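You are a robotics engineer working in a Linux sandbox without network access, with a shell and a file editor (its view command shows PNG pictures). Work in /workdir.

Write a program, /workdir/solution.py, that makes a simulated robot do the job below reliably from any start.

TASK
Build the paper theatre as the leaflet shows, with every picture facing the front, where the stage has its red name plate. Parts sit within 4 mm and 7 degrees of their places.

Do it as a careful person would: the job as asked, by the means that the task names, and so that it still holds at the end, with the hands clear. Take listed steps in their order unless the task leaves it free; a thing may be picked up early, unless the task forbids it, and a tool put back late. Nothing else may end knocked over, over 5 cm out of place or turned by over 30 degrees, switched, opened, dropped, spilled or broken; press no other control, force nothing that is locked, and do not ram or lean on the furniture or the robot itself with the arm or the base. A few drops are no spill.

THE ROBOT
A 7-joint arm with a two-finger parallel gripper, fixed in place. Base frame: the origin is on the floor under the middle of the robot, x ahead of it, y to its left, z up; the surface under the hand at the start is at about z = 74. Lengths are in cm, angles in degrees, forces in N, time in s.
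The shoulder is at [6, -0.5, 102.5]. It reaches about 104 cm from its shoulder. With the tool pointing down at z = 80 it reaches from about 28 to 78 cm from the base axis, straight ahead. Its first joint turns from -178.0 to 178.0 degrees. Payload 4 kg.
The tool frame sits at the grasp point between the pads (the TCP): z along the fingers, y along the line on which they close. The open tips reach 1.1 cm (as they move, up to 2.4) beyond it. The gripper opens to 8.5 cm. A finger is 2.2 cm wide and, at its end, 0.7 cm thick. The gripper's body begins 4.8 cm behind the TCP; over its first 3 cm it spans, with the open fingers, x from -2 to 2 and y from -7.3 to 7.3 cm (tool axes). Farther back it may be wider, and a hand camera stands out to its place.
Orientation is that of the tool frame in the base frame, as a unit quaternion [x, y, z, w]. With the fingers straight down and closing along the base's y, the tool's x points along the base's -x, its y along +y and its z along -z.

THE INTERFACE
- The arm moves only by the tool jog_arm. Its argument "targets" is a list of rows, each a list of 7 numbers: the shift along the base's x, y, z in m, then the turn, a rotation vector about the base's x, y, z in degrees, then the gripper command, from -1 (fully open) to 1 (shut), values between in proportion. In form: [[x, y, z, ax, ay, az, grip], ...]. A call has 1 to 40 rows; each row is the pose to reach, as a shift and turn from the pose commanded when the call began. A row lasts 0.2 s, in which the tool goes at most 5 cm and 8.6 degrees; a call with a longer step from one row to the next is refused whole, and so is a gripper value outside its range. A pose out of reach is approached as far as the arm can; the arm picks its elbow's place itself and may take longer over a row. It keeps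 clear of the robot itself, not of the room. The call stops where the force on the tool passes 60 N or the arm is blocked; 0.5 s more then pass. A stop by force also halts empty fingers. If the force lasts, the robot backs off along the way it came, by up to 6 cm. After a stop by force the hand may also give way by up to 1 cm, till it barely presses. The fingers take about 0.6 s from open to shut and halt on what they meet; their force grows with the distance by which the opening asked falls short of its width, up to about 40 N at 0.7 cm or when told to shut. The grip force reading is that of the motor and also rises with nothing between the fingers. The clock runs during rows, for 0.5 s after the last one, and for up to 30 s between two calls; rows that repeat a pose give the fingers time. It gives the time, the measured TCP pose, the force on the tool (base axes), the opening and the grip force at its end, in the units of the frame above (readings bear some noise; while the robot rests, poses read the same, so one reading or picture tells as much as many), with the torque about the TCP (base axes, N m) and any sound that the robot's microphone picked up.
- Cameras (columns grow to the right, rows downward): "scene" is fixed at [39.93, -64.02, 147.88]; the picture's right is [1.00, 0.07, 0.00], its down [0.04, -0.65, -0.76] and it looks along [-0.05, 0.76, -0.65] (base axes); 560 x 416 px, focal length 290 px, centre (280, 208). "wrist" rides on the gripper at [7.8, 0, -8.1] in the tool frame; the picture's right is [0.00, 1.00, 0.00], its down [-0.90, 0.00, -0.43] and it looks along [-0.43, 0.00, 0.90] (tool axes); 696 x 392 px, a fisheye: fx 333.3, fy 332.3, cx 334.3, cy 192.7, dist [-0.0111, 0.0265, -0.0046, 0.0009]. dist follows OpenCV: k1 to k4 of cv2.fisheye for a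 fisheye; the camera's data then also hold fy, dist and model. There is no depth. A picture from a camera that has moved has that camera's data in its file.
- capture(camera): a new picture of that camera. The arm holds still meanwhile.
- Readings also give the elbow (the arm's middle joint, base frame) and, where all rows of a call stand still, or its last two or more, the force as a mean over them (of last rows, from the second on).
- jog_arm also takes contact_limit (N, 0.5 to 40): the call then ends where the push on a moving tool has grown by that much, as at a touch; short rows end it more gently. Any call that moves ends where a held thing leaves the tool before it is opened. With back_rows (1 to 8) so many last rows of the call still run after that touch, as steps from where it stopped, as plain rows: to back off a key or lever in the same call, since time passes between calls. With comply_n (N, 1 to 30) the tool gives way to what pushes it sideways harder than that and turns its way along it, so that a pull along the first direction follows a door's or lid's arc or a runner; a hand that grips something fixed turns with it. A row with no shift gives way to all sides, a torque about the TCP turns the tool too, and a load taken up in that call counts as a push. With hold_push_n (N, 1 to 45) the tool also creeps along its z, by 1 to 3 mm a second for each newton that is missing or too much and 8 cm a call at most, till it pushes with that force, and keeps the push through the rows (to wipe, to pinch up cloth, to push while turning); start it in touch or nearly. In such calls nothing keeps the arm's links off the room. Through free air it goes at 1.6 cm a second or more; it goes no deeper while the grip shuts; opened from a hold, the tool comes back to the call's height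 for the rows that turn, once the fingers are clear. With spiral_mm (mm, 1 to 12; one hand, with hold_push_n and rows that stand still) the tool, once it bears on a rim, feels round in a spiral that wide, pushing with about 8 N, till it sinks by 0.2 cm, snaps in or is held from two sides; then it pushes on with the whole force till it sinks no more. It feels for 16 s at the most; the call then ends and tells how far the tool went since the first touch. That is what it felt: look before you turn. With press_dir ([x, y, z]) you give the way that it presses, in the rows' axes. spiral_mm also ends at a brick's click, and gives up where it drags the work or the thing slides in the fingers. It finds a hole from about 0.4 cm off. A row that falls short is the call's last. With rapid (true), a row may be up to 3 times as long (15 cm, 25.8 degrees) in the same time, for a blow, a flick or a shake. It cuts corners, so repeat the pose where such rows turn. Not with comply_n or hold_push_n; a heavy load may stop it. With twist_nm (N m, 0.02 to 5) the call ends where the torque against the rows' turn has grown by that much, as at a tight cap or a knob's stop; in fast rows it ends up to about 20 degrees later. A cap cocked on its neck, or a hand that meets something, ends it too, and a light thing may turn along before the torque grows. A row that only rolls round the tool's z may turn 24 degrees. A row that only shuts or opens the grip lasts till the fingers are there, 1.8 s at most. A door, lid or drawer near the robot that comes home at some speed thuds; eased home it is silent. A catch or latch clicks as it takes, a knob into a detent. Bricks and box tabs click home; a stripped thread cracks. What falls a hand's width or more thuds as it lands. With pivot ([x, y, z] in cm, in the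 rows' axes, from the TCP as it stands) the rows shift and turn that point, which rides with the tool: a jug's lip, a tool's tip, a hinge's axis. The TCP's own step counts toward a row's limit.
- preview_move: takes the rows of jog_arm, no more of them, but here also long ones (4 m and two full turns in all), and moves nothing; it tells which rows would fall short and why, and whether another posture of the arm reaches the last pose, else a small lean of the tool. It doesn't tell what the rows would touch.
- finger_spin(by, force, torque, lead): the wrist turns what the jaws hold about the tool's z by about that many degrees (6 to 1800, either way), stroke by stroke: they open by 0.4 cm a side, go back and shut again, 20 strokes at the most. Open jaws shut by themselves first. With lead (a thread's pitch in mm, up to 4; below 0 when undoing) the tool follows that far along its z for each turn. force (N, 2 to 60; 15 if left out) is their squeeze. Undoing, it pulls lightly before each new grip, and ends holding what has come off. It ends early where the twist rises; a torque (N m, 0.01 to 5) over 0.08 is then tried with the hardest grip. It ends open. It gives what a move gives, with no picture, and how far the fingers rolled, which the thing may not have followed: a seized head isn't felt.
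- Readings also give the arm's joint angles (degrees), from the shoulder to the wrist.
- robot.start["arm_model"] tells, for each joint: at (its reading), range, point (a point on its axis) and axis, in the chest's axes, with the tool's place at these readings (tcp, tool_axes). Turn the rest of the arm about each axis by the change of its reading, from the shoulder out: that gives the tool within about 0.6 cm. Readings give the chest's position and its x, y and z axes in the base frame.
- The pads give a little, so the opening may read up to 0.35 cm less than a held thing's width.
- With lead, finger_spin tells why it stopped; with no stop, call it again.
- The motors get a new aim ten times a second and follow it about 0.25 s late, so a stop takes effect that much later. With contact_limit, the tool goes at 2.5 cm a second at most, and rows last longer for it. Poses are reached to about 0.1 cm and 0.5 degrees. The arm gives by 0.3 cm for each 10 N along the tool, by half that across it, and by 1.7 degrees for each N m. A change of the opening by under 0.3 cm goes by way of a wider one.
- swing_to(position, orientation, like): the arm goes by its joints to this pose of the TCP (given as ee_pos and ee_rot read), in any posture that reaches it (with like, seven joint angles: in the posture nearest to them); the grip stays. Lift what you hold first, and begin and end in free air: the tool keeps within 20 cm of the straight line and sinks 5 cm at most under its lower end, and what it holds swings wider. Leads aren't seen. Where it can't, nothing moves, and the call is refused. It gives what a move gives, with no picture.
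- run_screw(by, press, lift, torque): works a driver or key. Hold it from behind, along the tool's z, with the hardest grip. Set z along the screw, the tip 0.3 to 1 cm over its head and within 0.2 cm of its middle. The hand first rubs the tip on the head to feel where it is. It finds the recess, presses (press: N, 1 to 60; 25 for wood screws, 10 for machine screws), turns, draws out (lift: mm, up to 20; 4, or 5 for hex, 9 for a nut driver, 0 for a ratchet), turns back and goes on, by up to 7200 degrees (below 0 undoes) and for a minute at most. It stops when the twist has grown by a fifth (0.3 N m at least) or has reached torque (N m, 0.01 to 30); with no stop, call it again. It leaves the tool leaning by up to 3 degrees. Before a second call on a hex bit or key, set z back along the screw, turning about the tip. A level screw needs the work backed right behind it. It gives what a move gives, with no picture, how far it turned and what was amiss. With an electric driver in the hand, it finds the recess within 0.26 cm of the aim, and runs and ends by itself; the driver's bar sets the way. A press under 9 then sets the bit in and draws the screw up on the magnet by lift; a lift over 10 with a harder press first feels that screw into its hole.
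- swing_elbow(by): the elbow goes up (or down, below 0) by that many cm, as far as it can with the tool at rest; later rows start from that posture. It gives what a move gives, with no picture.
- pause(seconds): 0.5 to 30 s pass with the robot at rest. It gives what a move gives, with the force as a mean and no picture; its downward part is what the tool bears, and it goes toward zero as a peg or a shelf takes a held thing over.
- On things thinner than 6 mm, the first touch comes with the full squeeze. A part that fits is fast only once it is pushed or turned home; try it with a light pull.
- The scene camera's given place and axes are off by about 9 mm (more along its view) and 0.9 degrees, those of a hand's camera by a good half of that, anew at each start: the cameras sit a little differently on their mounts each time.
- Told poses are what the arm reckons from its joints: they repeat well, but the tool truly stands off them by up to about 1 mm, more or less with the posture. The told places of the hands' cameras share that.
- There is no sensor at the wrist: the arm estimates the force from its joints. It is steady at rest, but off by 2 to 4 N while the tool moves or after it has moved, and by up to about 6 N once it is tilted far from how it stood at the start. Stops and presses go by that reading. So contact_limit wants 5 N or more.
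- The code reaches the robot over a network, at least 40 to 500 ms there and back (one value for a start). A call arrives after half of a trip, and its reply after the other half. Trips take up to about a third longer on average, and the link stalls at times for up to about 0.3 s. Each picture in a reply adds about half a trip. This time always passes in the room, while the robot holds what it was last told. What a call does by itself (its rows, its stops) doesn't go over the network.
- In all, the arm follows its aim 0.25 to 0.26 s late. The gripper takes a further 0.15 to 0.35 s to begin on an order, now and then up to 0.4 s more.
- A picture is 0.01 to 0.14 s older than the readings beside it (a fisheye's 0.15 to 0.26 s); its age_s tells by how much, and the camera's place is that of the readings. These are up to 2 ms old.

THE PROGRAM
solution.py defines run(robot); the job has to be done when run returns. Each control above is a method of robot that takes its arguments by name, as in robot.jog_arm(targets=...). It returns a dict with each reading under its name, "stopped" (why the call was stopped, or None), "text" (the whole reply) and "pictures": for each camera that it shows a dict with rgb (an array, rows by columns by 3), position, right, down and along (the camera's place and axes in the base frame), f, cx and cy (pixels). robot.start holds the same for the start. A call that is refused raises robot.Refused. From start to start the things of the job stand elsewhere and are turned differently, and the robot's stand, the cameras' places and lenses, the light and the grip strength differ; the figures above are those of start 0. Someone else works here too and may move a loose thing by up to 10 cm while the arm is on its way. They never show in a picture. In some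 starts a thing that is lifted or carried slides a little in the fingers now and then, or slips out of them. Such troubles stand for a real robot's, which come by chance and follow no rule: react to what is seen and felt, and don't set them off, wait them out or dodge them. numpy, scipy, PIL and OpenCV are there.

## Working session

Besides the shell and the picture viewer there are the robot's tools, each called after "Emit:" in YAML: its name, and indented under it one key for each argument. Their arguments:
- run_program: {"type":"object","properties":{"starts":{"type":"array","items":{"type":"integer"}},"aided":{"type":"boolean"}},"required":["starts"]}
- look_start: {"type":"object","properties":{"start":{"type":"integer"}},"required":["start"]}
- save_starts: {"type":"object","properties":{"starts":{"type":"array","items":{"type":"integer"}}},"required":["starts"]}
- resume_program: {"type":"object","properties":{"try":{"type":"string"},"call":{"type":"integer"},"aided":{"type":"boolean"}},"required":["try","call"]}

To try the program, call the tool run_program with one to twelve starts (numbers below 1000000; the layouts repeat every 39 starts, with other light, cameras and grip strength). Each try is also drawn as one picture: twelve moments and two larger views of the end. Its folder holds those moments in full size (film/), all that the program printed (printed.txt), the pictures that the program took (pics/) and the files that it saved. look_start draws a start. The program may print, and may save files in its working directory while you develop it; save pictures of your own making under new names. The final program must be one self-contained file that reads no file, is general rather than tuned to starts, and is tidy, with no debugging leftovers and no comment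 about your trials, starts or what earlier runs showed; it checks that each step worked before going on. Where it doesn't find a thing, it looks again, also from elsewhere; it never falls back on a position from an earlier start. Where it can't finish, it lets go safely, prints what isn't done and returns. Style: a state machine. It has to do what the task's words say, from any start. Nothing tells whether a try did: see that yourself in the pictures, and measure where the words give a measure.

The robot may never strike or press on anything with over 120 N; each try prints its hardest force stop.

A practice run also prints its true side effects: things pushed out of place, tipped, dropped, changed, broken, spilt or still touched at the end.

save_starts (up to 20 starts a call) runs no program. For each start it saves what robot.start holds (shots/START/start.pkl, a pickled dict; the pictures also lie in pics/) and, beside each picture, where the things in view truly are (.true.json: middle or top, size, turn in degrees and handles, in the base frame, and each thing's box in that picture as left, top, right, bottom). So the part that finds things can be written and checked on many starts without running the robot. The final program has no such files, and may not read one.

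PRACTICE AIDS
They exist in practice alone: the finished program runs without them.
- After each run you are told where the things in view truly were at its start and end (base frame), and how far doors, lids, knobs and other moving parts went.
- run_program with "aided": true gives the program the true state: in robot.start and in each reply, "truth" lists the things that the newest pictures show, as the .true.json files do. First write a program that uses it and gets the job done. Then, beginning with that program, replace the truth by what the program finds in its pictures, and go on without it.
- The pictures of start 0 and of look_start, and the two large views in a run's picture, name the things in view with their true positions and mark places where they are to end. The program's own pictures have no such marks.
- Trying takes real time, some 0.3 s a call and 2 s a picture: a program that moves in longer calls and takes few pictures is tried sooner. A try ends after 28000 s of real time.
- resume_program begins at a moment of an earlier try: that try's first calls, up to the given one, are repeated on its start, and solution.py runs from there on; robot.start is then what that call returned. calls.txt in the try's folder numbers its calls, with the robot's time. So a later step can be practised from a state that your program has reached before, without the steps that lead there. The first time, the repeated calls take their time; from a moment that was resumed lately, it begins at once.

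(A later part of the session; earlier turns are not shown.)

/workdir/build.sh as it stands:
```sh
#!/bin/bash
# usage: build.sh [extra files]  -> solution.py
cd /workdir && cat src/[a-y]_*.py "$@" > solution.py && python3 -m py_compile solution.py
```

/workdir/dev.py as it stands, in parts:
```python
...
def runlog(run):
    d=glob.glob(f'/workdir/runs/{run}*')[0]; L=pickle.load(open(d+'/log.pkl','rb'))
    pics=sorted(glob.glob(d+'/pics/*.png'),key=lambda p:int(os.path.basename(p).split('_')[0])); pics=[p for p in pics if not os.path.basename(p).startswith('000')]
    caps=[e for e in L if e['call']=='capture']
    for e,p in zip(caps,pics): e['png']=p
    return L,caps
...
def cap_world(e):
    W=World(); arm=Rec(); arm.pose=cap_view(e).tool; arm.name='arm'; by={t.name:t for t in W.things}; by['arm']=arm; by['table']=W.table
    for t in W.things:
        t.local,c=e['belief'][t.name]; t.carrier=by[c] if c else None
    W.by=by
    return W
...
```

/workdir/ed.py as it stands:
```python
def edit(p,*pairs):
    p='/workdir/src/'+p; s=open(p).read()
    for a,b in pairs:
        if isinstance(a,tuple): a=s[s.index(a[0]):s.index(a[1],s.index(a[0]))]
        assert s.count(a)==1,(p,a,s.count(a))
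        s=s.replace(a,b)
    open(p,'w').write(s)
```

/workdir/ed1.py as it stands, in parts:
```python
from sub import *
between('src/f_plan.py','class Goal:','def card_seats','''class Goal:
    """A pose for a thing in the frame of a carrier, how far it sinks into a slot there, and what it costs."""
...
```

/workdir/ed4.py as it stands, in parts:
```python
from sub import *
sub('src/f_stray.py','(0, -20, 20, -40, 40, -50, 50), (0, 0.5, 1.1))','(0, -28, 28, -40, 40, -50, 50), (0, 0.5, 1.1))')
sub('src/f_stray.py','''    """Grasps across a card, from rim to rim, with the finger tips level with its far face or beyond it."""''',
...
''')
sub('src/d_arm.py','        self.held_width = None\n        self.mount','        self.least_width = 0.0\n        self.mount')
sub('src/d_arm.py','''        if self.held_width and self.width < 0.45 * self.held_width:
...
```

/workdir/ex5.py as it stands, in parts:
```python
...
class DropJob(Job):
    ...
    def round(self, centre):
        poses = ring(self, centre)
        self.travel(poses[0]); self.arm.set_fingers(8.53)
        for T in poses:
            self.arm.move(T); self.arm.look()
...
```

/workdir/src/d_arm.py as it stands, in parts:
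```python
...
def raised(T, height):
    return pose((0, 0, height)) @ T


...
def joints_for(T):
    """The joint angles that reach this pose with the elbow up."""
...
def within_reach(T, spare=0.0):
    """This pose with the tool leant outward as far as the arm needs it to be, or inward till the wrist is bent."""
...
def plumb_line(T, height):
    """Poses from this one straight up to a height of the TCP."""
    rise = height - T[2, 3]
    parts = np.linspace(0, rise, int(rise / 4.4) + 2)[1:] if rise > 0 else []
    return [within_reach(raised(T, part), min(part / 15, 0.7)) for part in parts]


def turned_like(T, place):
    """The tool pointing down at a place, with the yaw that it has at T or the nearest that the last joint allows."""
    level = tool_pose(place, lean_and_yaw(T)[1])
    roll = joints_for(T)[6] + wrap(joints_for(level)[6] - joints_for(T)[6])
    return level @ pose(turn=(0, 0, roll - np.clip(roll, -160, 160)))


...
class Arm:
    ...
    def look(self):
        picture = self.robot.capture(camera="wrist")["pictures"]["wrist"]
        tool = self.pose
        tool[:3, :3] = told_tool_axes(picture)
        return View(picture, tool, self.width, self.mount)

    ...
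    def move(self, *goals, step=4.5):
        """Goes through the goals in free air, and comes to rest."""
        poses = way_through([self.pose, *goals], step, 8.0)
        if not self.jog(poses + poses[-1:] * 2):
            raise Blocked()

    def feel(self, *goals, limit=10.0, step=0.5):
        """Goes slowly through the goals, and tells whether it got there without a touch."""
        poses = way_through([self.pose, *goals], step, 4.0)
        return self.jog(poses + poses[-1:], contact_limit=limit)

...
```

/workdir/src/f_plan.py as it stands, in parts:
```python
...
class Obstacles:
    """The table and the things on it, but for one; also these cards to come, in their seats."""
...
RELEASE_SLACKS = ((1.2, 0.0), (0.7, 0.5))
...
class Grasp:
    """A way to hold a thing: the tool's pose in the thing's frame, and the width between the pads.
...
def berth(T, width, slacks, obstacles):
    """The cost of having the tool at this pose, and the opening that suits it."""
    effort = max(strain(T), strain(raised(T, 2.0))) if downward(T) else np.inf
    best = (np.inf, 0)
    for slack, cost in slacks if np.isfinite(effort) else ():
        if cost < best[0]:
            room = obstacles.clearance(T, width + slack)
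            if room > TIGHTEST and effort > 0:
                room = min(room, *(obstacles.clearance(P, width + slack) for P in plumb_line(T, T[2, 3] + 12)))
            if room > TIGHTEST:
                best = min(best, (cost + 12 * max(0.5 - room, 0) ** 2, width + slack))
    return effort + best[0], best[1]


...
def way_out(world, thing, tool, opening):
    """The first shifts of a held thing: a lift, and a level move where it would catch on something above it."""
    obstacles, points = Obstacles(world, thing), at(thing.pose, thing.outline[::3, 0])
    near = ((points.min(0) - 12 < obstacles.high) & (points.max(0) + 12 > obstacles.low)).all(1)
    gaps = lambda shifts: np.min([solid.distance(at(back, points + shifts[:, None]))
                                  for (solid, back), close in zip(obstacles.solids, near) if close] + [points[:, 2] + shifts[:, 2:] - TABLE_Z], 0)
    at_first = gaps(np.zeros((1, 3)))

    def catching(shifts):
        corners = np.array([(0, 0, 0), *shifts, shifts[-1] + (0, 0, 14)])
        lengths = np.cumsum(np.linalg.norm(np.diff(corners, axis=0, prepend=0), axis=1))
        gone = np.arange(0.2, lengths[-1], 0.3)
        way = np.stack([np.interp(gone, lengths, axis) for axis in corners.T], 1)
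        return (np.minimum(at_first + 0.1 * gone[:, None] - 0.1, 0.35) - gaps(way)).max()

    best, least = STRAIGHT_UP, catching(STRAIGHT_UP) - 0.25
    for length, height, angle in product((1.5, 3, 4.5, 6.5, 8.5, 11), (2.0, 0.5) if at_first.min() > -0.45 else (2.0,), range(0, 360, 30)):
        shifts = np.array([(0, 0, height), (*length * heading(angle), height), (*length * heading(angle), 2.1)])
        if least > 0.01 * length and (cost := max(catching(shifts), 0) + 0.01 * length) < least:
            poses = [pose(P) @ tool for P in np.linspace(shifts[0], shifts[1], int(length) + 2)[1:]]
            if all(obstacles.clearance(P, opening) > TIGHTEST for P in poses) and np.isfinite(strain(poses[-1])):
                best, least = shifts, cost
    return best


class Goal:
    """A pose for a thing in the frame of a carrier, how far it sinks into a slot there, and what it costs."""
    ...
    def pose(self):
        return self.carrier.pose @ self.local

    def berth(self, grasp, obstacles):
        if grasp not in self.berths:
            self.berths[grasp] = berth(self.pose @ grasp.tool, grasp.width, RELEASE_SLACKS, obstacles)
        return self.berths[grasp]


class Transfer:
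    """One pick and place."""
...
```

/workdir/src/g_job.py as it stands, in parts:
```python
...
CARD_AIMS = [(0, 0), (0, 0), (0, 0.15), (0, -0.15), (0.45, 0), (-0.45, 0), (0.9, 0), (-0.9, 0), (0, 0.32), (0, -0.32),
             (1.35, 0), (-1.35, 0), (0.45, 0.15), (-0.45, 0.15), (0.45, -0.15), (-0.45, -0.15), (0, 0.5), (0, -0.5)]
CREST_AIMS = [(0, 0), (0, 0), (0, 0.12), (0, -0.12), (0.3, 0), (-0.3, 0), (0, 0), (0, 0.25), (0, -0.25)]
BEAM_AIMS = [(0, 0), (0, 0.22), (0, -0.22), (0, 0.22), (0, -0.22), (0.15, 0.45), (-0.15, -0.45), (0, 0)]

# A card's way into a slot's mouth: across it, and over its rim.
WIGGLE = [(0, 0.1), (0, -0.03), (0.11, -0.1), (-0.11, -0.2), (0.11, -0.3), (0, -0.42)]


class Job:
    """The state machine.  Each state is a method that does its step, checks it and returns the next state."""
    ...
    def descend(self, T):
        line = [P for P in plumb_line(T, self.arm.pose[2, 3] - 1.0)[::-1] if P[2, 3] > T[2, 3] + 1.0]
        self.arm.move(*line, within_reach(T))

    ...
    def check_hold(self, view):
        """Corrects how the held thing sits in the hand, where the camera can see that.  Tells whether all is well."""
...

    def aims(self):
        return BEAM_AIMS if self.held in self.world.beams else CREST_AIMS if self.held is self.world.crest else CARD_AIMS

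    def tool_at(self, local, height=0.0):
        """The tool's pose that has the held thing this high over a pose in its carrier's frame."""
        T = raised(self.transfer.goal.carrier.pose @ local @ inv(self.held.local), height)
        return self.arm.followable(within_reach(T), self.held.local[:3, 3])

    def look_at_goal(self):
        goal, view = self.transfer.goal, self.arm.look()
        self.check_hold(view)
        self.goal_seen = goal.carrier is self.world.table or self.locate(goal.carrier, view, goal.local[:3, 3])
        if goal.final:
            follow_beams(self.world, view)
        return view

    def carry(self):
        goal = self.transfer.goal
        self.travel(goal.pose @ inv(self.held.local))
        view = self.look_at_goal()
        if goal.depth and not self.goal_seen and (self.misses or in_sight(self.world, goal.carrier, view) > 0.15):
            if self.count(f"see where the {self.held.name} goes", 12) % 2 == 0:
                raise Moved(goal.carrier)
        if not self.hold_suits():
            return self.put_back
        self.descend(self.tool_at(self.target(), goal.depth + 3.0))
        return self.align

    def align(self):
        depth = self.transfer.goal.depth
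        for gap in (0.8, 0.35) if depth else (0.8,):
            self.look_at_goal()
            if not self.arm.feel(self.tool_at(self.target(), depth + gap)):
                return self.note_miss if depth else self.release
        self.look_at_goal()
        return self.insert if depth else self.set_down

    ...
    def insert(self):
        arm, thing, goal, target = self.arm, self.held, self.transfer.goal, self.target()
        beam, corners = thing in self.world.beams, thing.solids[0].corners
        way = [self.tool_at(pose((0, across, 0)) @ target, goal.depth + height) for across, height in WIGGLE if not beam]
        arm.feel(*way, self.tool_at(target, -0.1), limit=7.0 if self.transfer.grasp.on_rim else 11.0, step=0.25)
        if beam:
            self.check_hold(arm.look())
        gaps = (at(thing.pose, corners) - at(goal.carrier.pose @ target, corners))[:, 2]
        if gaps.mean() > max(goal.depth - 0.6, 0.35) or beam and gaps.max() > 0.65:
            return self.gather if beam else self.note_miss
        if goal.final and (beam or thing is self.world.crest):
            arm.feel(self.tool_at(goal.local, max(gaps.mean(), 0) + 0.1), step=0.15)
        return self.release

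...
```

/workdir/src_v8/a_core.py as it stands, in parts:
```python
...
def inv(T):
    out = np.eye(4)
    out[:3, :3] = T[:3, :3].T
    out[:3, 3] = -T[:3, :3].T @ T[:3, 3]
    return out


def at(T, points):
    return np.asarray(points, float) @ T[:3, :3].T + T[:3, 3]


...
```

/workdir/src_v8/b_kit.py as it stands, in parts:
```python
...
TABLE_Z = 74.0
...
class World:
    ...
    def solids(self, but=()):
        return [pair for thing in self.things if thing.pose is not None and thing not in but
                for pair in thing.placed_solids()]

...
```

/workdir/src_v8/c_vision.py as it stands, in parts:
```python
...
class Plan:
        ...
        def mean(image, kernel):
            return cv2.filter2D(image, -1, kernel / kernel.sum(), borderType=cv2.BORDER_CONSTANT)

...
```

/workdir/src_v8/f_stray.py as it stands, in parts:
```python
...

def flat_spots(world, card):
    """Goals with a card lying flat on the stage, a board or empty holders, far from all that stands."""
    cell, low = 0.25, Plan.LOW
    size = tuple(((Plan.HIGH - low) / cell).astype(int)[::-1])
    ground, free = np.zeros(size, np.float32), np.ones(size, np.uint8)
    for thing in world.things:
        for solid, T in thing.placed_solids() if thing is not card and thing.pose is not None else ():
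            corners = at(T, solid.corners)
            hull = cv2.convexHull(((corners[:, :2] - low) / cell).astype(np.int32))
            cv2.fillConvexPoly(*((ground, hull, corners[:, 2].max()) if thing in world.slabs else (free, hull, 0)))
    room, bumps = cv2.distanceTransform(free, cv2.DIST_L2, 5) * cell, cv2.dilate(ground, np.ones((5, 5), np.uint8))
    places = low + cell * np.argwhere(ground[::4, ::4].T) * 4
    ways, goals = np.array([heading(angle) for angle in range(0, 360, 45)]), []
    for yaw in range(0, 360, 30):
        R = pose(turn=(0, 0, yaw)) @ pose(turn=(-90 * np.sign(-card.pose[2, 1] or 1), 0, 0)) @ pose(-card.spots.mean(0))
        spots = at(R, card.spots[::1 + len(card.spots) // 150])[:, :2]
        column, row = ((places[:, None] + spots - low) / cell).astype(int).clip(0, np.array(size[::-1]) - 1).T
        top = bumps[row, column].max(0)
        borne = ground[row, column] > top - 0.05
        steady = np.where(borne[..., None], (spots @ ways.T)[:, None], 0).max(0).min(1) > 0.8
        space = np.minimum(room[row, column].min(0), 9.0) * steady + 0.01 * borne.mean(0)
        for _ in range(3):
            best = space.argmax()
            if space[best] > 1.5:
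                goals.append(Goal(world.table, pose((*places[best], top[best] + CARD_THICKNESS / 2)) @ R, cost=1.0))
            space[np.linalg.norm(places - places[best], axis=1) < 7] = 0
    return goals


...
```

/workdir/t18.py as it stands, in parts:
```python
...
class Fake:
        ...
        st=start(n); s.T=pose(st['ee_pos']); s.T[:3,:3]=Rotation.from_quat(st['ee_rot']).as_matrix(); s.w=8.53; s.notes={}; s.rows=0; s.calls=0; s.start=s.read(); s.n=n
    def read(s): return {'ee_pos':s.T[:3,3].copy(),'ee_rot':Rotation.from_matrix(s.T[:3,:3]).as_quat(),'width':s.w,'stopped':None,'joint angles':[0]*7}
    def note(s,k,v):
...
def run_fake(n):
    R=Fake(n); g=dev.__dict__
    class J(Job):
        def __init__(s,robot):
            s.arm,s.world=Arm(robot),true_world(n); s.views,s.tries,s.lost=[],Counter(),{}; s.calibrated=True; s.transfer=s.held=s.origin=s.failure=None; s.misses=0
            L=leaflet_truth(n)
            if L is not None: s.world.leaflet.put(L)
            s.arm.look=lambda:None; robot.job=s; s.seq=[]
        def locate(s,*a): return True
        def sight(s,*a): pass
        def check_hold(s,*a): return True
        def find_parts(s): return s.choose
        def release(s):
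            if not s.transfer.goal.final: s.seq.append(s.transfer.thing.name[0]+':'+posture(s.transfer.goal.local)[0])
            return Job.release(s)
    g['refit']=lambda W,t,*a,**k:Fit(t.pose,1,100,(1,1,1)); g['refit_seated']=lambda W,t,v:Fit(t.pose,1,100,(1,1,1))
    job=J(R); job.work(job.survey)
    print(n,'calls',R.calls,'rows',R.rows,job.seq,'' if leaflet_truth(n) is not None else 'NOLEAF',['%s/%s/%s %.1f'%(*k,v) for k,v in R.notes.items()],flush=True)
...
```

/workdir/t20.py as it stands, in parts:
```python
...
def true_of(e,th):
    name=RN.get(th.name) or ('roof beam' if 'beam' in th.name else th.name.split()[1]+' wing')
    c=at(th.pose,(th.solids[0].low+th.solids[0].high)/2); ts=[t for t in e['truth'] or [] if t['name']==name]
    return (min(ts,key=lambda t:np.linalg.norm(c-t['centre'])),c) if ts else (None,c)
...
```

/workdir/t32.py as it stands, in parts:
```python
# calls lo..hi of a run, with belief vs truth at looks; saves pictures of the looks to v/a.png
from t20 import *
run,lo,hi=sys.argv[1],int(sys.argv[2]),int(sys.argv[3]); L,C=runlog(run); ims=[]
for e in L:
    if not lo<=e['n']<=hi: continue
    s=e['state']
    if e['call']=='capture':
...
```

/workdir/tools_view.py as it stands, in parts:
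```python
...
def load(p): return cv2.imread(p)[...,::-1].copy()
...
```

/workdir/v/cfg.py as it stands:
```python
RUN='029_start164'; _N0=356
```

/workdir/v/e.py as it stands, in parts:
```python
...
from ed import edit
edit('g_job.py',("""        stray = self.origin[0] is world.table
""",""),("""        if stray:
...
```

```bash
cd /workdir && python3 - <<'E'
from ed import edit
edit('f_plan.py',
('at_first.min() > -0.45','at_first.min() > -0.3'),
('''    return effort + best[0], best[1]
''','''    if np.isfinite(best[0]) and T[2, 2] > -0.98 and not rolls_freely([T, *plumb_line(T, TABLE_Z + 30)]):
        effort = np.inf
    return effort + best[0], best[1]
'''))
edit('d_arm.py',('def turned_like(T, place):','''def rolls_freely(poses):
    """Whether the last joint stays within its range on a way through these poses."""
    return np.abs(np.unwrap([joints_for(T)[6] for T in poses], period=360)).max() < 172


def turned_like(T, place):'''))
E
cat > ex10.py <<'E'

import pickle
def restore(robot, run, n):
    L = pickle.load(open(f'/workdir/runs/{run}/log.pkl', 'rb'))
    e = [e for e in L if e['call'] == 'capture' and e['n'] <= n + 1][-1]
    job = Job(robot); by = {t.name: t for t in job.world.things}; by['arm'] = job.arm; by['table'] = job.world.table
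    for t in job.world.things:
        t.local, c = e['belief'].get(t.name, (None, None)); t.carrier = by[c] if c else None
    job.arm.mount[:] = e['mount']; job.calibrated = True; job.by = by; _LAST[:] = [job]
    job.arm.grip = [x for x in L if x['call'] == 'jog_arm' and x['n'] <= n][-1]['kw']['targets'][-1][6]
    tr = e.get('tr')
    if tr:
        g = Grasp(tr['tool'], tr['width'], 0, on_rim=tr['rim']); g.entry = tr['entry']
        job.transfer = Transfer(by[e['thing']], g, Goal(by[tr['carrier']], tr['goal'], tr['depth'], final=tr['final']), tr['openings'], 0)
        if job.transfer.thing.carrier is job.arm:
            job.held = job.transfer.thing; job.gripped = job.held.local; job.origin = (None, None, job.arm.pose); job.arm.least_width = 0.45 * tr['width']
    return job, e
E
cp ex10.py rest.py
cat >> ex10.py <<'E'
def peck(job, across, tilt, half):
    arm, card, goal = job.arm, job.held, job.transfer.goal
    lift = half * abs(np.sin(np.radians(tilt)))
    tilted = pose((0, across, lift)) @ goal.local @ pose(turn=(0, tilt, 0))
    for gap in (0.8, 0.35):
        job.look_at_goal(); arm.feel(job.tool_at(tilted, goal.depth + gap))
    job.look_at_goal()
    err = (inv(goal.carrier.pose @ tilted) @ card.pose)
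    ok = arm.feel(job.tool_at(tilted, goal.depth + 0.1), job.tool_at(tilted, goal.depth - 0.5), job.tool_at(goal.local, goal.depth - 0.6), job.tool_at(goal.local, -0.1), limit=7.0, step=0.25)
    job.check_hold(arm.look())
    gap = (inv(goal.pose) @ card.pose)[2, 3]
    print('%s(%.2f e%.2f g%.1f)' % ('Y' if gap < 0.5 else 'n', across, err[1, 3], gap), end='')
    arm.move(within_reach(raised(arm.pose, 2.2)), step=0.7)
    return gap < 0.5
def run(robot):
    job, e = restore(robot, RUN, _N0)
    for tilt in (8, -8):
        print('\ntilt', tilt, end=' ')
        for across in (0, 0.05, -0.05, 0.1, -0.1, 0, 0.05, -0.05):
            peck(job, across, tilt, 1.35)
E
./rs.sh 035_start179 251 ex10.py
```

```text
(no output)
```

Emit:
resume_program:
  try: "035_start179"
  call: 251
  aided: true

```text
start 179: the program ran to its end; ended at 677 s after 128 calls; force stops 0; side effects: pt column l is still touched; picture: runs/036_start179/film.png
truly, at the start (base frame, cm): theatre stage middle [63.7, 9.4, 75.3], turned -83.0 degrees; fountain figure middle [53.5, 37.1, 78.2], turned -94.0 degrees; armchair figure middle [54.0, 43.5, 78.0], turned -94.0 degrees; flower urn figure middle [59.5, 36.7, 78.0], turned -94.0 degrees; dancer figure middle [59.9, 43.1, 78.7], turned -94.0 degrees; footlight strip middle [65.7, 39.4, 76.7], turned -94.0 degrees; garden backdrop middle [71.0, -16.0, 81.2], turned -90.0 degrees; tree wing middle [57.6, -10.9, 81.0], turned -90.0 degrees; tree wing middle [57.6, -21.1, 81.0], turned -90.0 degrees; column wing middle [50.8, -10.3, 81.0], turned -90.0 degrees; column wing middle [50.8, -21.7, 81.0], turned -90.0 degrees; stage arch middle [64.2, -16.0, 81.2], turned -90.0 degrees; roof beam middle [46.6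, 23.6, 75.1], turned 0.0 degrees; roof beam middle [59.0, 28.1, 75.9], turned 77.0 degrees; roof crest middle [71.9, 34.8, 77.2], turned -94.0 degrees; figure board middle [61.9, 35.5, 74.9], turned -94.0 degrees
truly, at the end (base frame, cm): theatre stage middle [63.7, 9.4, 75.3], turned -83.0 degrees; fountain figure middle [67.9, 9.8, 78.7], turned -83.0 degrees; armchair figure middle [64.8, 12.1, 78.4], turned -83.0 degrees; flower urn figure middle [65.5, 7.0, 78.4], turned -83.0 degrees; dancer figure middle [62.1, 9.2, 79.2], turned -83.0 degrees; footlight strip middle [56.5, 8.4, 77.1], turned -83.0 degrees; garden backdrop middle [70.6, 10.3, 81.6], turned -83.0 degrees; tree wing middle [67.0, 16.6, 81.4], turned -83.0 degrees; tree wing middle [68.7, 3.2, 81.4], turned -83.0 degrees; column wing middle [64.6, 39.8, 84.2], turned -91.0 degrees; column wing middle [50.8, -21.7, 81.0], turned -90.0 degrees; stage arch middle [64.1, -16.0, 81.2], turned -90.0 degrees; roof beam middle [46.6, 23.6, 75.1], turned 0.0 degrees; roof beam middle [59.1, 27.5, 75.9], turned 80.0 degrees; roof crest middle [71.6, 34.9, 77.2], turned -91.0 degrees; figure board middle [61.6, 35.0, 74.9], turned -91.0 degrees

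tilt 8 n(0.00 e0.01 g1.0)n(0.05 e-0.03 g1.2)Y(-0.05 e0.03 g0.1)Y(0.10 e-0.04 g0.0)Y(-0.10 e-0.01 g0.0)Y(0.00 e0.00 g-0.0)Y(0.05 e-0.00 g-0.0)Y(-0.05 e-0.01 g-0.0)
tilt -8 Y(0.00 e-0.03 g-0.0)Y(0.05 e0.02 g0.0)Y(-0.05 e-0.02 g0.2)n(0.10 e-0.08 g1.2)n(-0.10 e-0.04 g1.0)Y(0.00 e0.40 g0.4)n(0.05 e0.06 g1.2)n(-0.05 e-0.26 g1.2)clock 676.8 cpu 22 calls 128
```

```bash
cd /workdir && python3 - <<'E'
from ed import edit
edit('g_job.py',
('''BEAM_AIMS = [''','''RIM_AIMS = [(0, 0), (0, 0), (0, -0.06), (0, 0.06), (0, -0.12), (0, 0.12), (0.2, 0), (-0.2, 0), (0, -0.2), (0, 0.2), (0, 0)]
BEAM_AIMS = ['''),
('''# A card's way into a slot's mouth: across it, and over its rim.
WIGGLE = [(0, 0.1), (0, -0.03), (0.11, -0.1), (-0.11, -0.2), (0.11, -0.3), (0, -0.42)]
''','''# A card's way into a slot's mouth: across it, and over its rim.  One that is held by its rims goes in straight.
WIGGLE = [(0, 0.1), (0, -0.03), (0.11, -0.1), (-0.11, -0.2), (0.11, -0.3), (0, -0.42)]
PECK = [(0, 0.1), (0, -0.5)]
'''),
('''    def aims(self):
        return BEAM_AIMS if self.held in self.world.beams else CREST_AIMS if self.held is self.world.crest else CARD_AIMS
''','''    def entry(self):
        """The target as the held thing comes to it.  A holder's slot is tight, so there one corner goes first."""
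        world, card, goal, target = self.world, self.held, self.transfer.goal, self.target()
        if not goal.depth or goal.carrier is world.stage:
            return target
        obstacles, width = Obstacles(world, card), self.arm.width
        effort = lambda local: berth(goal.carrier.pose @ local @ inv(card.local), width, RELEASE_SLACKS, obstacles)[0]
        return next((local for local in on_a_corner(card, target) if np.isfinite(effort(local))), target)

    def aims(self):
        if self.held in self.world.beams:
            return BEAM_AIMS
        return RIM_AIMS if self.transfer.grasp.on_rim else CREST_AIMS if self.held is self.world.crest else CARD_AIMS
'''),
('self.descend(self.tool_at(self.target(), goal.depth + 3.0))','self.descend(self.tool_at(self.entry(), goal.depth + 3.0))'),
('if not self.arm.feel(self.tool_at(self.target(), depth + gap)):','if not self.arm.feel(self.tool_at(self.entry(), depth + gap)):'),
(('        beam, corners = thing in self.world.beams, thing.solids[0].corners','        gaps = (at(thing.pose'),
'''        beam, on_rim, entry = thing in self.world.beams, self.transfer.grasp.on_rim, self.entry()
        way = [self.tool_at(pose((0, across, 0)) @ entry, goal.depth + height)
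               for across, height in ([] if beam else PECK if on_rim else WIGGLE)]
        if not np.allclose(entry, target):
            way.append(self.tool_at(target, goal.depth - 0.6))
        arm.feel(*way, self.tool_at(target, -0.1), limit=7.0 if on_rim else 11.0, step=0.25)
        if beam or on_rim:
            self.check_hold(arm.look())
        corners = thing.solids[0].corners
'''))
edit('f_stray.py',('def flat_spots(world, card):','''def on_a_corner(card, local):
    """A card that stands in a slot, tipped a little in its plane either way, with its foot as low as before."""
    outline = at(local, card.outline[:, 0])
    floor = outline[:, 2].min()
    foot = outline[outline[:, 2] < floor + 0.1]
    angle = np.degrees(0.4 / max(np.ptp(foot[:, 0]), 2.8))
    for way in (1, -1):
        tip = pose(foot.mean(0), (0, way * angle, 0)) @ pose(-foot.mean(0))
        yield raised(tip @ local, floor - at(tip, outline)[:, 2].min())


def flat_spots(world, card):'''))
E
sed -i "s/'stopped':None,'joint angles':\[0\]\*7/'stopped':None,'joint angles':[0]*5+[50,0]/" t18.py
grep -n "follow_beams\|refit_seated" t18.py; export OMP_NUM_THREADS=1 OPENBLAS_NUM_THREADS=1; timeout 300 python3 t18.py 0 8 2>&1 | tail -5
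```

```text
68:    g['refit']=lambda W,t,*a,**k:Fit(t.pose,1,100,(1,1,1)); g['refit_seated']=lambda W,t,v:Fit(t.pose,1,100,(1,1,1))
            ~~~^^^^^^^^^^^^^^^^^^^^^^^^^^^^^^^^^^^^^^^^^^^^^^^^^^^^^^^^^^^^^^^^^
  File "/workdir/src/c_vision.py", line 161, in <genexpr>
    pixel = min(np.linalg.norm(view.camera[:3, 3] - T[:3, 3]) for view in views) / views[0].lens["f"]
                               ^^^^^^^^^^^
AttributeError: 'NoneType' object has no attribute 'camera'
```

```bash
cd /workdir && python3 - <<'E'
s=open('t18.py').read()
s=s.replace("    job=J(R); job.work","    g['follow_beams']=lambda *a:None\n    J.inspect=lambda s:s.finish\n    job=J(R); job.work")
open('t18.py','w').write(s)
E
export OMP_NUM_THREADS=1 OPENBLAS_NUM_THREADS=1; (timeout 560 python3 t18.py $(seq 0 2 38) > v/k0.txt 2>&1 &) ; timeout 560 python3 t18.py $(seq 1 2 38) > v/k1.txt 2>&1; sleep 10; cat v/k0.txt v/k1.txt | grep -v "theatre is built" | cut -c1-200
```

```text
0 calls 208 rows 1328 []  []
2 calls 232 rows 1900 ['s:o', 's:u']  []
4 calls 220 rows 1432 ['s:u']  []
6 calls 220 rows 1439 ['f:u']  []
8 calls 220 rows 1476 ['s:u']  []
10 calls 244 rows 1753 ['f:f', 'f:o', 'f:u'] NOLEAF []
12 calls 208 rows 1323 []  []
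14 calls 208 rows 1332 []  []
16 calls 220 rows 1424 ['f:u'] NOLEAF []
18 calls 208 rows 1315 [] NOLEAF []
20 calls 208 rows 1477 []  []
22 calls 208 rows 1431 []  []
24 calls 208 rows 1346 [] NOLEAF []
26 calls 208 rows 1344 [] NOLEAF []
28 calls 208 rows 1347 []  []
30 calls 208 rows 1342 [] NOLEAF []
32 calls 208 rows 1512 [] NOLEAF []
34 calls 208 rows 1331 [] NOLEAF []
36 calls 220 rows 1558 ['f:u'] NOLEAF []
1 calls 208 rows 1357 []  []
3 calls 208 rows 1738 []  []
5 calls 220 rows 1797 ['f:u']  []
7 calls 208 rows 1324 []  []
9 calls 208 rows 1447 []  []
11 calls 220 rows 1417 ['s:u'] NOLEAF []
13 calls 208 rows 1424 []  []
15 calls 258 rows 1888 ['f:f', 'f:f', 'f:o', 'f:u']  []
17 calls 208 rows 1341 [] NOLEAF []
19 calls 209 rows 1507 []  []
21 calls 208 rows 1386 [] NOLEAF []
23 calls 208 rows 1334 [] NOLEAF []
25 calls 245 rows 1692 ['s:f', 's:o', 's:u']  []
27 calls 208 rows 1315 [] NOLEAF []
29 calls 208 rows 1319 [] NOLEAF []
31 calls 208 rows 1343 [] NOLEAF []
33 calls 208 rows 1492 [] NOLEAF []
35 calls 208 rows 1328 []  []
37 calls 208 rows 1352 [] NOLEAF []
```

```bash
cd /workdir && ./build.sh ex9.py z_dev.py
```

```text
(no output)
```

Emit:
run_program:
  starts: [183,184,185,186,187,188]
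  aided: true

```text
start 183: the program ran to its end; ended at 1836 s after 726 calls; force stops 0; side effects: none; picture: runs/037_start183/film.png
truly, at the start (base frame, cm): theatre stage middle [57.5, -0.9, 75.3], turned -89.0 degrees; fountain figure middle [47.6, 32.0, 78.2], turned -90.0 degrees; armchair figure middle [47.6, 38.4, 78.0], turned -90.0 degrees; flower urn figure middle [53.6, 32.0, 78.0], turned -90.0 degrees; dancer figure middle [53.6, 38.4, 78.7], turned -90.0 degrees; footlight strip middle [59.6, 35.2, 76.7], turned -90.0 degrees; garden backdrop middle [66.8, -25.9, 81.2], turned -91.0 degrees; tree wing middle [53.5, -20.5, 81.0], turned -91.0 degrees; tree wing middle [53.3, -30.7, 81.0], turned -91.0 degrees; column wing middle [46.7, -19.7, 81.0], turned -91.0 degrees; column wing middle [46.4, -31.1, 81.0], turned -91.0 degrees; stage arch middle [59.9, -25.7, 81.2], turned -91.0 degrees; roof beam middle [46.1, 8.8, 75.1], turned -4.0 degrees; roof beam middle [52.6, 21.1, 75.9], turned -90.0 degrees; roof crest middle [66.1, 31.0, 77.2], turned -90.0 degrees; figure board middle [56.1, 31.0, 74.9], turned -90.0 degrees
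truly, at the end (base frame, cm): theatre stage middle [57.5, -0.9, 75.3], turned -89.0 degrees; fountain figure middle [61.6, -0.8, 78.7], turned -89.0 degrees; dancer figure middle [55.9, -0.9, 79.2], turned -89.0 degrees; footlight strip middle [50.2, -1.1, 77.1], turned -89.0 degrees; garden backdrop middle [64.4, -0.7, 81.6], turned -89.0 degrees; tree wing middle [61.5, 5.9, 81.4], turned -88.0 degrees; tree wing middle [63.6, -20.1, 76.0], turned -92.0 degrees; column wing middle [58.7, 6.5, 81.4], turned -89.0 degrees; column wing middle [59.0, -8.2, 81.4], turned -89.0 degrees; stage arch middle [53.0, -1.0, 81.6], turned -89.0 degrees; roof beam middle [58.6, 7.3, 87.7], turned -89.0 degrees; roof beam middle [59.0, -9.1, 87.7], turned -88.0 degrees; roof crest middle [54.5, -1.1, 89.7], turned -89.0 degrees; scenery board middle [55.7, -25.6, 74.9], turned -90.0 degrees

DROP footlights 108 s{seat  c2}sOK 
DROP right tree 232 s{seat  c0}s{seat  c1}sFAIL rings 
DROP right column 486 s{tab rim c25}s{fig rim c14}s{seat  c0}sOK The theatre is built.
clock 1835.9 cpu 521 calls 726

start 184: the program ran to its end; ended at 1115 s after 537 calls; force stops 0; side effects: none; picture: runs/037_start184/film.png
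truly, at the start (base frame, cm): theatre stage middle [37.1, 23.0, 75.3], turned -45.0 degrees; fountain figure middle [16.9, 40.5, 78.2], turned -40.0 degrees; armchair figure middle [11.9, 44.6, 78.0], turned -40.0 degrees; flower urn figure middle [20.7, 45.1, 78.0], turned -40.0 degrees; dancer figure middle [15.7, 49.2, 78.7], turned -40.0 degrees; footlight strip middle [22.0, 51.8, 76.7], turned -40.0 degrees; garden backdrop middle [68.6, 17.7, 81.2], turned -45.0 degrees; tree wing middle [55.5, 11.8, 81.0], turned -45.0 degrees; tree wing middle [62.7, 4.6, 81.0], turned -45.0 degrees; column wing middle [50.3, 7.4, 81.0], turned -45.0 degrees; column wing middle [58.3, -0.6, 81.0], turned -45.0 degrees; stage arch middle [63.8, 12.9, 81.2], turned -45.0 degrees; roof beam middle [30.9, 69.0, 75.1], turned 30.0 degrees; roof beam middle [52.7, 29.9, 75.1], turned 82.0 degrees; roof crest middle [29.4, 54.1, 77.2], turned -40.0 degrees; figure board middle [23.0, 46.4, 74.9], turned -40.0 degrees
truly, at the end (base frame, cm): theatre stage middle [37.1, 23.0, 75.3], turned -45.0 degrees; fountain figure middle [40.1, 26.0, 78.7], turned -45.0 degrees; armchair figure middle [36.3, 25.8, 78.4], turned -45.0 degrees; flower urn figure middle [39.9, 22.2, 78.4], turned -45.0 degrees; dancer figure middle [36.0, 21.9, 79.2], turned -45.0 degrees; footlight strip middle [32.0, 18.0, 77.1], turned -45.0 degrees; garden backdrop middle [42.1, 27.9, 81.6], turned -45.0 degrees; tree wing middle [35.4, 30.7, 81.4], turned -45.0 degrees; tree wing middle [44.8, 21.1, 81.4], turned -45.0 degrees; column wing middle [50.7, 17.6, 74.7], turned -45.0 degrees; column wing middle [43.3, 18.7, 81.4], turned -46.0 degrees; stage arch middle [33.9, 19.9, 81.6], turned -46.0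 degrees; roof beam middle [43.8, 18.1, 87.7], turned -46.0 degrees; roof beam middle [32.2, 29.7, 87.7], turned -46.0 degrees; roof crest middle [34.9, 20.9, 89.7], turned -45.0 degrees; scenery board middle [61.5, 10.6, 74.9], turned -45.0 degrees

DROP armchair 63 s{seat  c0}sOK 
DROP dancer 180 s{fig rim c19}s{seat  c0}sOK 
DROP left column 344 sFAIL no plan The theatre is built.
clock 1115.2 cpu 260 calls 537

start 185: the program ran to its end; ended at 1168 s after 585 calls; force stops 0; side effects: pt column l on the floor; picture: runs/037_start185/film.png
truly, at the start (base frame, cm): theatre stage middle [53.6, 3.7, 75.3], turned -88.0 degrees; fountain figure middle [41.0, 35.4, 78.2], turned -93.0 degrees; armchair figure middle [41.3, 41.8, 78.0], turned -93.0 degrees; flower urn figure middle [47.0, 35.1, 78.0], turned -93.0 degrees; dancer figure middle [47.3, 41.5, 78.7], turned -93.0 degrees; footlight strip middle [53.1, 38.0, 76.7], turned -93.0 degrees; garden backdrop middle [61.4, -21.2, 81.2], turned -91.0 degrees; tree wing middle [48.1, -16.0, 81.0], turned -91.0 degrees; tree wing middle [48.0, -26.2, 81.0], turned -91.0 degrees; column wing middle [41.3, -15.3, 81.0], turned -91.0 degrees; column wing middle [41.1, -26.7, 81.0], turned -91.0 degrees; stage arch middle [54.6, -21.1, 81.2], turned -91.0 degrees; roof beam middle [45.7, 28.7, 75.9], turned -93.0 degrees; roof beam middle [38.1, 13.2, 75.1], turned -150.0 degrees; roof crest middle [59.4, 33.5, 77.2], turned -93.0 degrees; figure board middle [49.5, 34.0, 74.9], turned -93.0 degrees
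truly, at the end (base frame, cm): theatre stage middle [53.6, 3.7, 75.3], turned -88.0 degrees; fountain figure middle [57.7, 3.9, 78.7], turned -88.0 degrees; armchair figure middle [54.9, 6.3, 78.4], turned -89.0 degrees; flower urn figure middle [55.1, 1.2, 78.4], turned -88.0 degrees; dancer figure middle [52.0, 3.7, 79.2], turned -89.0 degrees; footlight strip middle [46.4, 3.6, 77.1], turned -88.0 degrees; garden backdrop middle [60.6, 4.0, 81.6], turned -88.0 degrees; tree wing middle [58.7, 8.8, 82.6], turned -88.0 degrees; tree wing middle [57.9, -2.9, 81.4], turned -88.0 degrees; column wing middle [22.5, -19.4, 0.1], turned -105.0 degrees; column wing middle [55.2, -3.5, 81.4], turned -88.0 degrees; stage arch middle [49.2, 3.7, 81.6], turned -88.0 degrees; roof beam middle [55.1, -4.3, 87.7], turned -89.0 degrees; roof beam middle [54.6, 12.1, 87.7], turned -88.0 degrees; roof crest middle [50.6, 3.8, 89.7], turned -88.0 degrees; leaflet middle [78.1, -1.4, 87.3], turned -95.0 degrees
<161 miss backdrop>
DROP left tree 184 sFAIL rings <261 miss right tre>m
DROP left column 291 sFAIL rings <415 miss first bea>
DROP crest 461 s{sce rim c26}s{seat  c3}sOK The theatre is built.
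clock 1168.1 cpu 309 calls 585

start 186: the program ran to its end; ended at 1492 s after 786 calls; force stops 0; side effects: none; picture: runs/037_start186/film.png
truly, at the start (base frame, cm): theatre stage middle [61.7, 10.0, 75.3], turned -84.0 degrees; fountain figure middle [52.8, 36.3, 78.2], turned -91.0 degrees; armchair figure middle [52.9, 42.7, 78.0], turned -91.0 degrees; flower urn figure middle [58.8, 36.2, 78.0], turned -91.0 degrees; dancer figure middle [58.9, 42.6, 78.7], turned -91.0 degrees; footlight strip middle [64.8, 39.3, 76.7], turned -91.0 degrees; garden backdrop middle [71.8, -15.6, 81.2], turned -91.0 degrees; tree wing middle [58.5, -10.2, 81.0], turned -91.0 degrees; tree wing middle [58.3, -20.4, 81.0], turned -91.0 degrees; column wing middle [51.7, -9.5, 81.0], turned -91.0 degrees; column wing middle [51.5, -20.9, 81.0], turned -91.0 degrees; stage arch middle [65.0, -15.4, 81.2], turned -91.0 degrees; roof beam middle [45.4, 41.6, 75.1], turned 173.0 degrees; roof beam middle [68.1, 36.7, 75.9], turned 174.0 degrees; roof crest middle [71.2, 35.0, 77.2], turned -91.0 degrees; scenery board middle [61.8, -15.4, 74.9], turned -91.0 degrees
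truly, at the end (base frame, cm): theatre stage middle [61.7, 10.0, 75.3], turned -84.0 degrees; fountain figure middle [65.8, 10.4, 78.7], turned -84.0 degrees; armchair figure middle [62.8, 12.7, 78.4], turned -84.0 degrees; flower urn figure middle [63.3, 7.6, 78.4], turned -84.0 degrees; dancer figure middle [60.1, 9.9, 79.2], turned -84.0 degrees; footlight strip middle [54.5, 9.2, 77.1], turned -84.0 degrees; garden backdrop middle [68.7, 10.7, 81.6], turned -84.0 degrees; tree wing middle [66.4, 15.3, 82.5], turned -84.0 degrees; tree wing middle [66.5, 3.7, 81.4], turned -84.0 degrees; column wing middle [62.4, 17.4, 81.4], turned -84.0 degrees; column wing middle [63.8, 2.9, 81.4], turned -84.0 degrees; stage arch middle [57.3, 9.6, 81.6], turned -84.0 degrees; roof beam middle [63.8, 2.0, 87.7], turned -85.0 degrees; roof beam middle [62.2, 18.3, 87.7], turned -85.0 degrees; roof crest middle [58.8, 9.7, 89.7], turned -84.0 degrees

DROP left tree 175 s{seat  c4}s{seat  c5}s{seat  c5}s{seat  c5}s{seat  c5}s{seat  c5}s{seat  c6}s{seat  c7}sFAIL picks <387 miss right tre>mmm
DROP arch 475 s{tab rim c26}s{sce rim c17}[539 carry arch LEFT]s{tab rim c28}s{sce rim c17}s{seat  c0}sOK 
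DROP first beam 674 s{seat  c0}OK <733 miss second be>The theatre is built.
clock 1491.4 cpu 286 calls 786

start 187: the program ran to its end; ended at 1307 s after 591 calls; force stops 0; side effects: none; picture: runs/037_start187/film.png
truly, at the start (base frame, cm): theatre stage middle [50.7, 9.7, 75.3], turned -84.0 degrees; fountain figure middle [49.1, 38.4, 78.2], turned -91.0 degrees; armchair figure middle [49.2, 44.8, 78.0], turned -91.0 degrees; flower urn figure middle [55.1, 38.4, 78.0], turned -91.0 degrees; dancer figure middle [55.2, 44.7, 78.7], turned -91.0 degrees; footlight strip middle [61.2, 41.4, 76.7], turned -91.0 degrees; garden backdrop middle [66.1, -16.0, 81.2], turned -90.0 degrees; tree wing middle [52.6, -10.9, 81.0], turned -90.0 degrees; tree wing middle [52.6, -21.1, 81.0], turned -90.0 degrees; column wing middle [45.8, -10.3, 81.0], turned -90.0 degrees; column wing middle [45.8, -21.7, 81.0], turned -90.0 degrees; stage arch middle [59.2, -16.0, 81.2], turned -90.0 degrees; roof beam middle [40.9, 40.9, 75.1], turned -171.0 degrees; roof beam middle [66.6, 7.2, 75.1], turned -2.0 degrees; roof crest middle [67.6, 37.1, 77.2], turned -91.0 degrees; scenery board middle [56.0, -16.0, 74.9], turned -90.0 degrees
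truly, at the end (base frame, cm): theatre stage middle [50.7, 9.7, 75.3], turned -84.0 degrees; fountain figure middle [54.9, 10.2, 78.7], turned -84.0 degrees; armchair figure middle [51.9, 12.4, 78.4], turned -84.0 degrees; flower urn figure middle [52.4, 7.3, 78.4], turned -84.0 degrees; dancer figure middle [49.2, 9.6, 79.2], turned -84.0 degrees; footlight strip middle [43.6, 9.0, 77.1], turned -84.0 degrees; garden backdrop middle [63.9, -0.9, 76.2], turned -61.0 degrees; tree wing middle [52.6, -10.9, 81.0], turned -90.0 degrees; tree wing middle [52.6, -21.1, 81.0], turned -90.0 degrees; column wing middle [45.8, -10.3, 81.0], turned -90.0 degrees; column wing middle [45.8, -21.7, 81.0], turned -90.0 degrees; stage arch middle [59.2, -16.0, 81.2], turned -90.0 degrees; roof beam middle [40.9, 40.9, 75.1], turned -171.0 degrees; roof beam middle [68.3, 8.0, 75.1], turned 21.0 degrees; roof crest middle [67.6, 37.1, 77.2], turned -91.0 degrees; scenery board middle [56.0, -16.0, 74.9], turned -90.0 degrees
[154 carry backdrop LEFT]ssssssssssssssssStopped: could not pick up the backdrop. Not in place: backdrop, left tree, right tree, left column, right column, arch, crest, first beam, second beam.
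clock 1306.6 cpu 238 calls 591

start 188: the program ran to its end; ended at 1184 s after 592 calls; force stops 0; side effects: none; picture: runs/037_start188/film.png
truly, at the start (base frame, cm): theatre stage middle [62.6, 10.2, 75.3], turned 9.0 degrees; fountain figure middle [51.9, 42.1, 78.2], turned -100.0 degrees; armchair figure middle [53.1, 48.4, 78.0], turned -100.0 degrees; flower urn figure middle [57.9, 41.0, 78.0], turned -100.0 degrees; dancer figure middle [59.0, 47.3, 78.7], turned -100.0 degrees; footlight strip middle [64.3, 43.1, 76.7], turned -100.0 degrees; garden backdrop middle [71.5, -15.0, 81.2], turned -91.0 degrees; tree wing middle [58.1, -9.8, 81.0], turned -91.0 degrees; tree wing middle [58.0, -20.0, 81.0], turned -91.0 degrees; column wing middle [51.3, -9.1, 81.0], turned -91.0 degrees; column wing middle [51.2, -20.5, 81.0], turned -91.0 degrees; stage arch middle [64.6, -14.9, 81.2], turned -91.0 degrees; roof beam middle [55.7, 34.8, 75.9], turned -100.0 degrees; roof beam middle [54.9, 30.5, 75.9], turned -100.0 degrees; roof crest middle [70.0, 37.8, 77.2], turned -100.0 degrees; figure board middle [60.1, 39.6, 74.9], turned -100.0 degrees
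truly, at the end (base frame, cm): theatre stage middle [62.6, 10.2, 75.3], turned 9.0 degrees; fountain figure middle [62.0, 14.4, 78.7], turned 9.0 degrees; armchair figure middle [59.9, 11.2, 78.4], turned 9.0 degrees; flower urn figure middle [65.0, 12.0, 78.4], turned 9.0 degrees; dancer figure middle [62.9, 8.6, 79.2], turned 9.0 degrees; footlight strip middle [63.7, 3.1, 77.1], turned 9.0 degrees; garden backdrop middle [61.6, 17.1, 81.6], turned 9.0 degrees; tree wing middle [55.4, 13.3, 81.4], turned 9.0 degrees; tree wing middle [68.6, 15.4, 81.4], turned 9.0 degrees; column wing middle [55.2, 10.5, 81.4], turned 9.0 degrees; column wing middle [69.7, 12.7, 81.4], turned 9.0 degrees; stage arch middle [63.3, 5.9, 81.6], turned 9.0 degrees; roof beam middle [70.6, 12.8, 87.7], turned 9.0 degrees; roof beam middle [54.3, 10.2, 87.7], turned 9.0 degrees; roof crest middle [63.1, 7.2, 89.7], turned 9.0 degrees

DROP fountain 43 s{fig rim c19}[67 grip fountain LEFT][71 carry fountain LEFT]s{sta rim c14}s{seat  c0}sOK <177 miss armchair><368 miss right col>
DROP first beam 416 s{seat  c0}OK 
DROP second beam 464 s{fig  c12}{fig  c6}{seat  c0}OK <560 miss crest>The theatre is built.
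clock 1184.2 cpu 133 calls 592
```

```bash
cd /workdir; cat > t63.py <<'E'
# course of a thing in a run: states in sequence with truth and belief at the end of each
from t20 import *
run,name,lo,hi=sys.argv[1],sys.argv[2],int(sys.argv[3]),int(sys.argv[4]); L,C=runlog(run); last=None; row=''
for i,e in enumerate(L):
    if not lo<=e['n']<=hi: continue
    s=e['state']
    if e['tag']!=last:
        last=e['tag']; row+=' %d:%s'%(e['n'],last[:6])
    if e['call']=='jog_arm' and e['tag']=='grip': row+='(w%.2f%s)'%(s['width'],'!' if s['stopped'] else '')
    if e['call']=='capture' and e['tag'] in ('approach','verify','lift') and (i+1==len(L) or L[i+1]['tag']!=e['tag'] or e['tag']!='approach'):
        pass
    if e['call']=='capture' and (L[i-2]['tag']=='search' and e['tag']!='search' or L[i-3]['tag']=='search' and e['tag']!='search' or L[i-4]['tag']=='search' and e['tag']=='approach'):
        W=cap_world(e); th=W.by[name]
        if th.pose is not None:
            t,c=true_of(e,th)
            print(row); row=''
            print('   ',e['n'],'belief',c.round(1),'tilt',round(np.degrees(np.arccos(th.pose[2,2]))),getattr(th.carrier,'name',None),'| true',t and (t['centre'],t['tilt'],t['yaw']), e['tr']['rim'],e['tr']['carrier'],round(e['tr']['cost']))
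print(row)
E
export OMP_NUM_THREADS=1 OPENBLAS_NUM_THREADS=1; timeout 100 python3 t63.py 037_start186 "left tree" 175 390;  timeout 100 python3 t63.py 037_start183 "right tree" 232 470
```

```text
 175:carry 176:search 190:approa
    192 belief [66.6 15.3 82.4] tilt 19 table | true ([66.6, 15.3, 82.5], 19, -85.0) False stage 4
 195:grip(w2.23)(w0.00)(w2.20) 198:search 212:approa
    214 belief [66.6 15.3 82.5] tilt 19 table | true ([66.6, 15.3, 82.5], 19, -85.0) False stage 5
 217:grip(w2.20)(w0.00)(w2.20) 220:search 234:approa
    236 belief [66.6 15.3 82.5] tilt 19 table | true ([66.6, 15.3, 82.5], 19, -85.0) False stage 5
 239:grip(w2.20)(w0.00)(w2.20) 242:search 257:approa
    259 belief [66.6 15.3 82.5] tilt 19 table | true ([66.6, 15.3, 82.5], 19, -85.0) False stage 5
 262:grip(w2.23)(w0.00)(w2.20) 265:search 279:approa
    281 belief [66.6 15.3 82.5] tilt 19 table | true ([66.6, 15.3, 82.5], 19, -85.0) False stage 5
 284:grip(w2.15)(w0.00)(w2.20) 287:search 302:approa
    304 belief [66.6 15.3 82.5] tilt 19 table | true ([66.6, 15.3, 82.5], 19, -85.0) False stage 5
 307:grip(w2.15)(w0.00)(w2.20) 310:search 324:approa
    326 belief [66.6 15.3 82.5] tilt 19 table | true ([66.6, 15.3, 82.5], 19, -85.0) False stage 6
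 329:grip(w2.15)(w0.00)(w2.20) 332:search 347:approa
    349 belief [66.6 15.3 82.5] tilt 19 table | true ([66.6, 15.3, 82.5], 19, -85.0) False stage 7
 352:grip(w2.15)(w0.00)(w2.20) 355:search 369:approa
    371 belief [66.6 15.3 82.5] tilt 19 table | true ([66.6, 15.3, 82.5], 19, -85.0) False stage 0
 374:grip(w2.20)(w0.20) 376:lift 378:carry 381:align 386:insert 387:note_m 388:gauge
 232:carry 233:search 277:approa
    279 belief [ 58.9 -20.2  80.6] tilt 17 table | true ([58.8, -20.1, 80.7], 17, -92.0) False stage 0
 282:grip(w2.23)(w0.85)(w2.23) 285:search 299:approa
    301 belief [ 58.7 -20.1  80.7] tilt 13 table | true ([58.5, -20.1, 80.8], 13, -90.0) False stage 1
 304:grip(w2.21)(w0.60)(w2.16) 307:search 455:approa 460:grip(w2.23)(w0.21) 462:lift 464:carry 467:align
```

```bash
cd /workdir && export OMP_NUM_THREADS=1 OPENBLAS_NUM_THREADS=1; timeout 100 python3 t32.py 037_start186 188 200 all; python3 - <<'E'
import pickle,numpy as np
L=pickle.load(open('runs/037_start186/log.pkl','rb'))
for e in L:
    if e['n'] in (195,217,239): print(e['tr']['tool'].round(2),e['tr']['entry'].round(2))
E
```

```text
189 search look None
190 approach 35 [63.42, 15.65, 93.43] w 8.47 g 0.1 F [1.9, 0.1, 0.5] 
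191 approach 1 [63.42, 15.65, 93.45] w 2.2 g 0.2 F [1.4, 0.3, 0.7] 
192 approach look ([0.02, -0.03, 0.06], 'tilt', 19, 19, 'yaw', -85.0, -85)
193 approach 4 [63.42, 15.65, 88.88] w 2.23 g 0.1 F [2.3, 1.5, 0.7] 
194 approach look ([0.05, -0.03, 0.0], 'tilt', 19, 19, 'yaw', -85.0, -85)
195 grip 4 [63.41, 15.82, 88.92] w 2.23 g 0.0 F [1.7, 0.5, 2.3] 
196 grip 1 [63.4, 15.82, 88.9] w 0.0 g 27.7 F [1.7, 0.9, 1.9] 
197 grip 1 [63.4, 15.82, 88.91] w 2.2 g 0.0 F [1.6, 0.9, 1.8] 
[[-1.    0.    0.   -0.23]
 [ 0.    1.    0.    0.  ]
 [-0.    0.   -1.   12.32]
 [ 0.    0.    0.    1.  ]] [[-1.    0.    0.   -0.23]
 [ 0.    0.91  0.41 -5.01]
 [-0.    0.41 -0.91 11.25]
 [ 0.    0.    0.    1.  ]]
[[-1.    0.    0.    0.96]
 [ 0.    1.    0.    0.  ]
 [-0.    0.   -1.   12.32]
 [ 0.    0.    0.    1.  ]] [[-1.    0.    0.    0.96]
 [ 0.    0.91  0.41 -5.01]
 [-0.    0.41 -0.91 11.25]
 [ 0.    0.    0.    1.  ]]
[[-1.    0.    0.   -0.23]
 [ 0.    1.    0.    0.  ]
 [-0.    0.   -1.   11.62]
 [ 0.    0.    0.    1.  ]] [[-1.    0.    0.   -0.23]
 [ 0.    0.91  0.41 -4.73]
 [-0.    0.41 -0.91 10.61]
 [ 0.    0.    0.    1.  ]]
```

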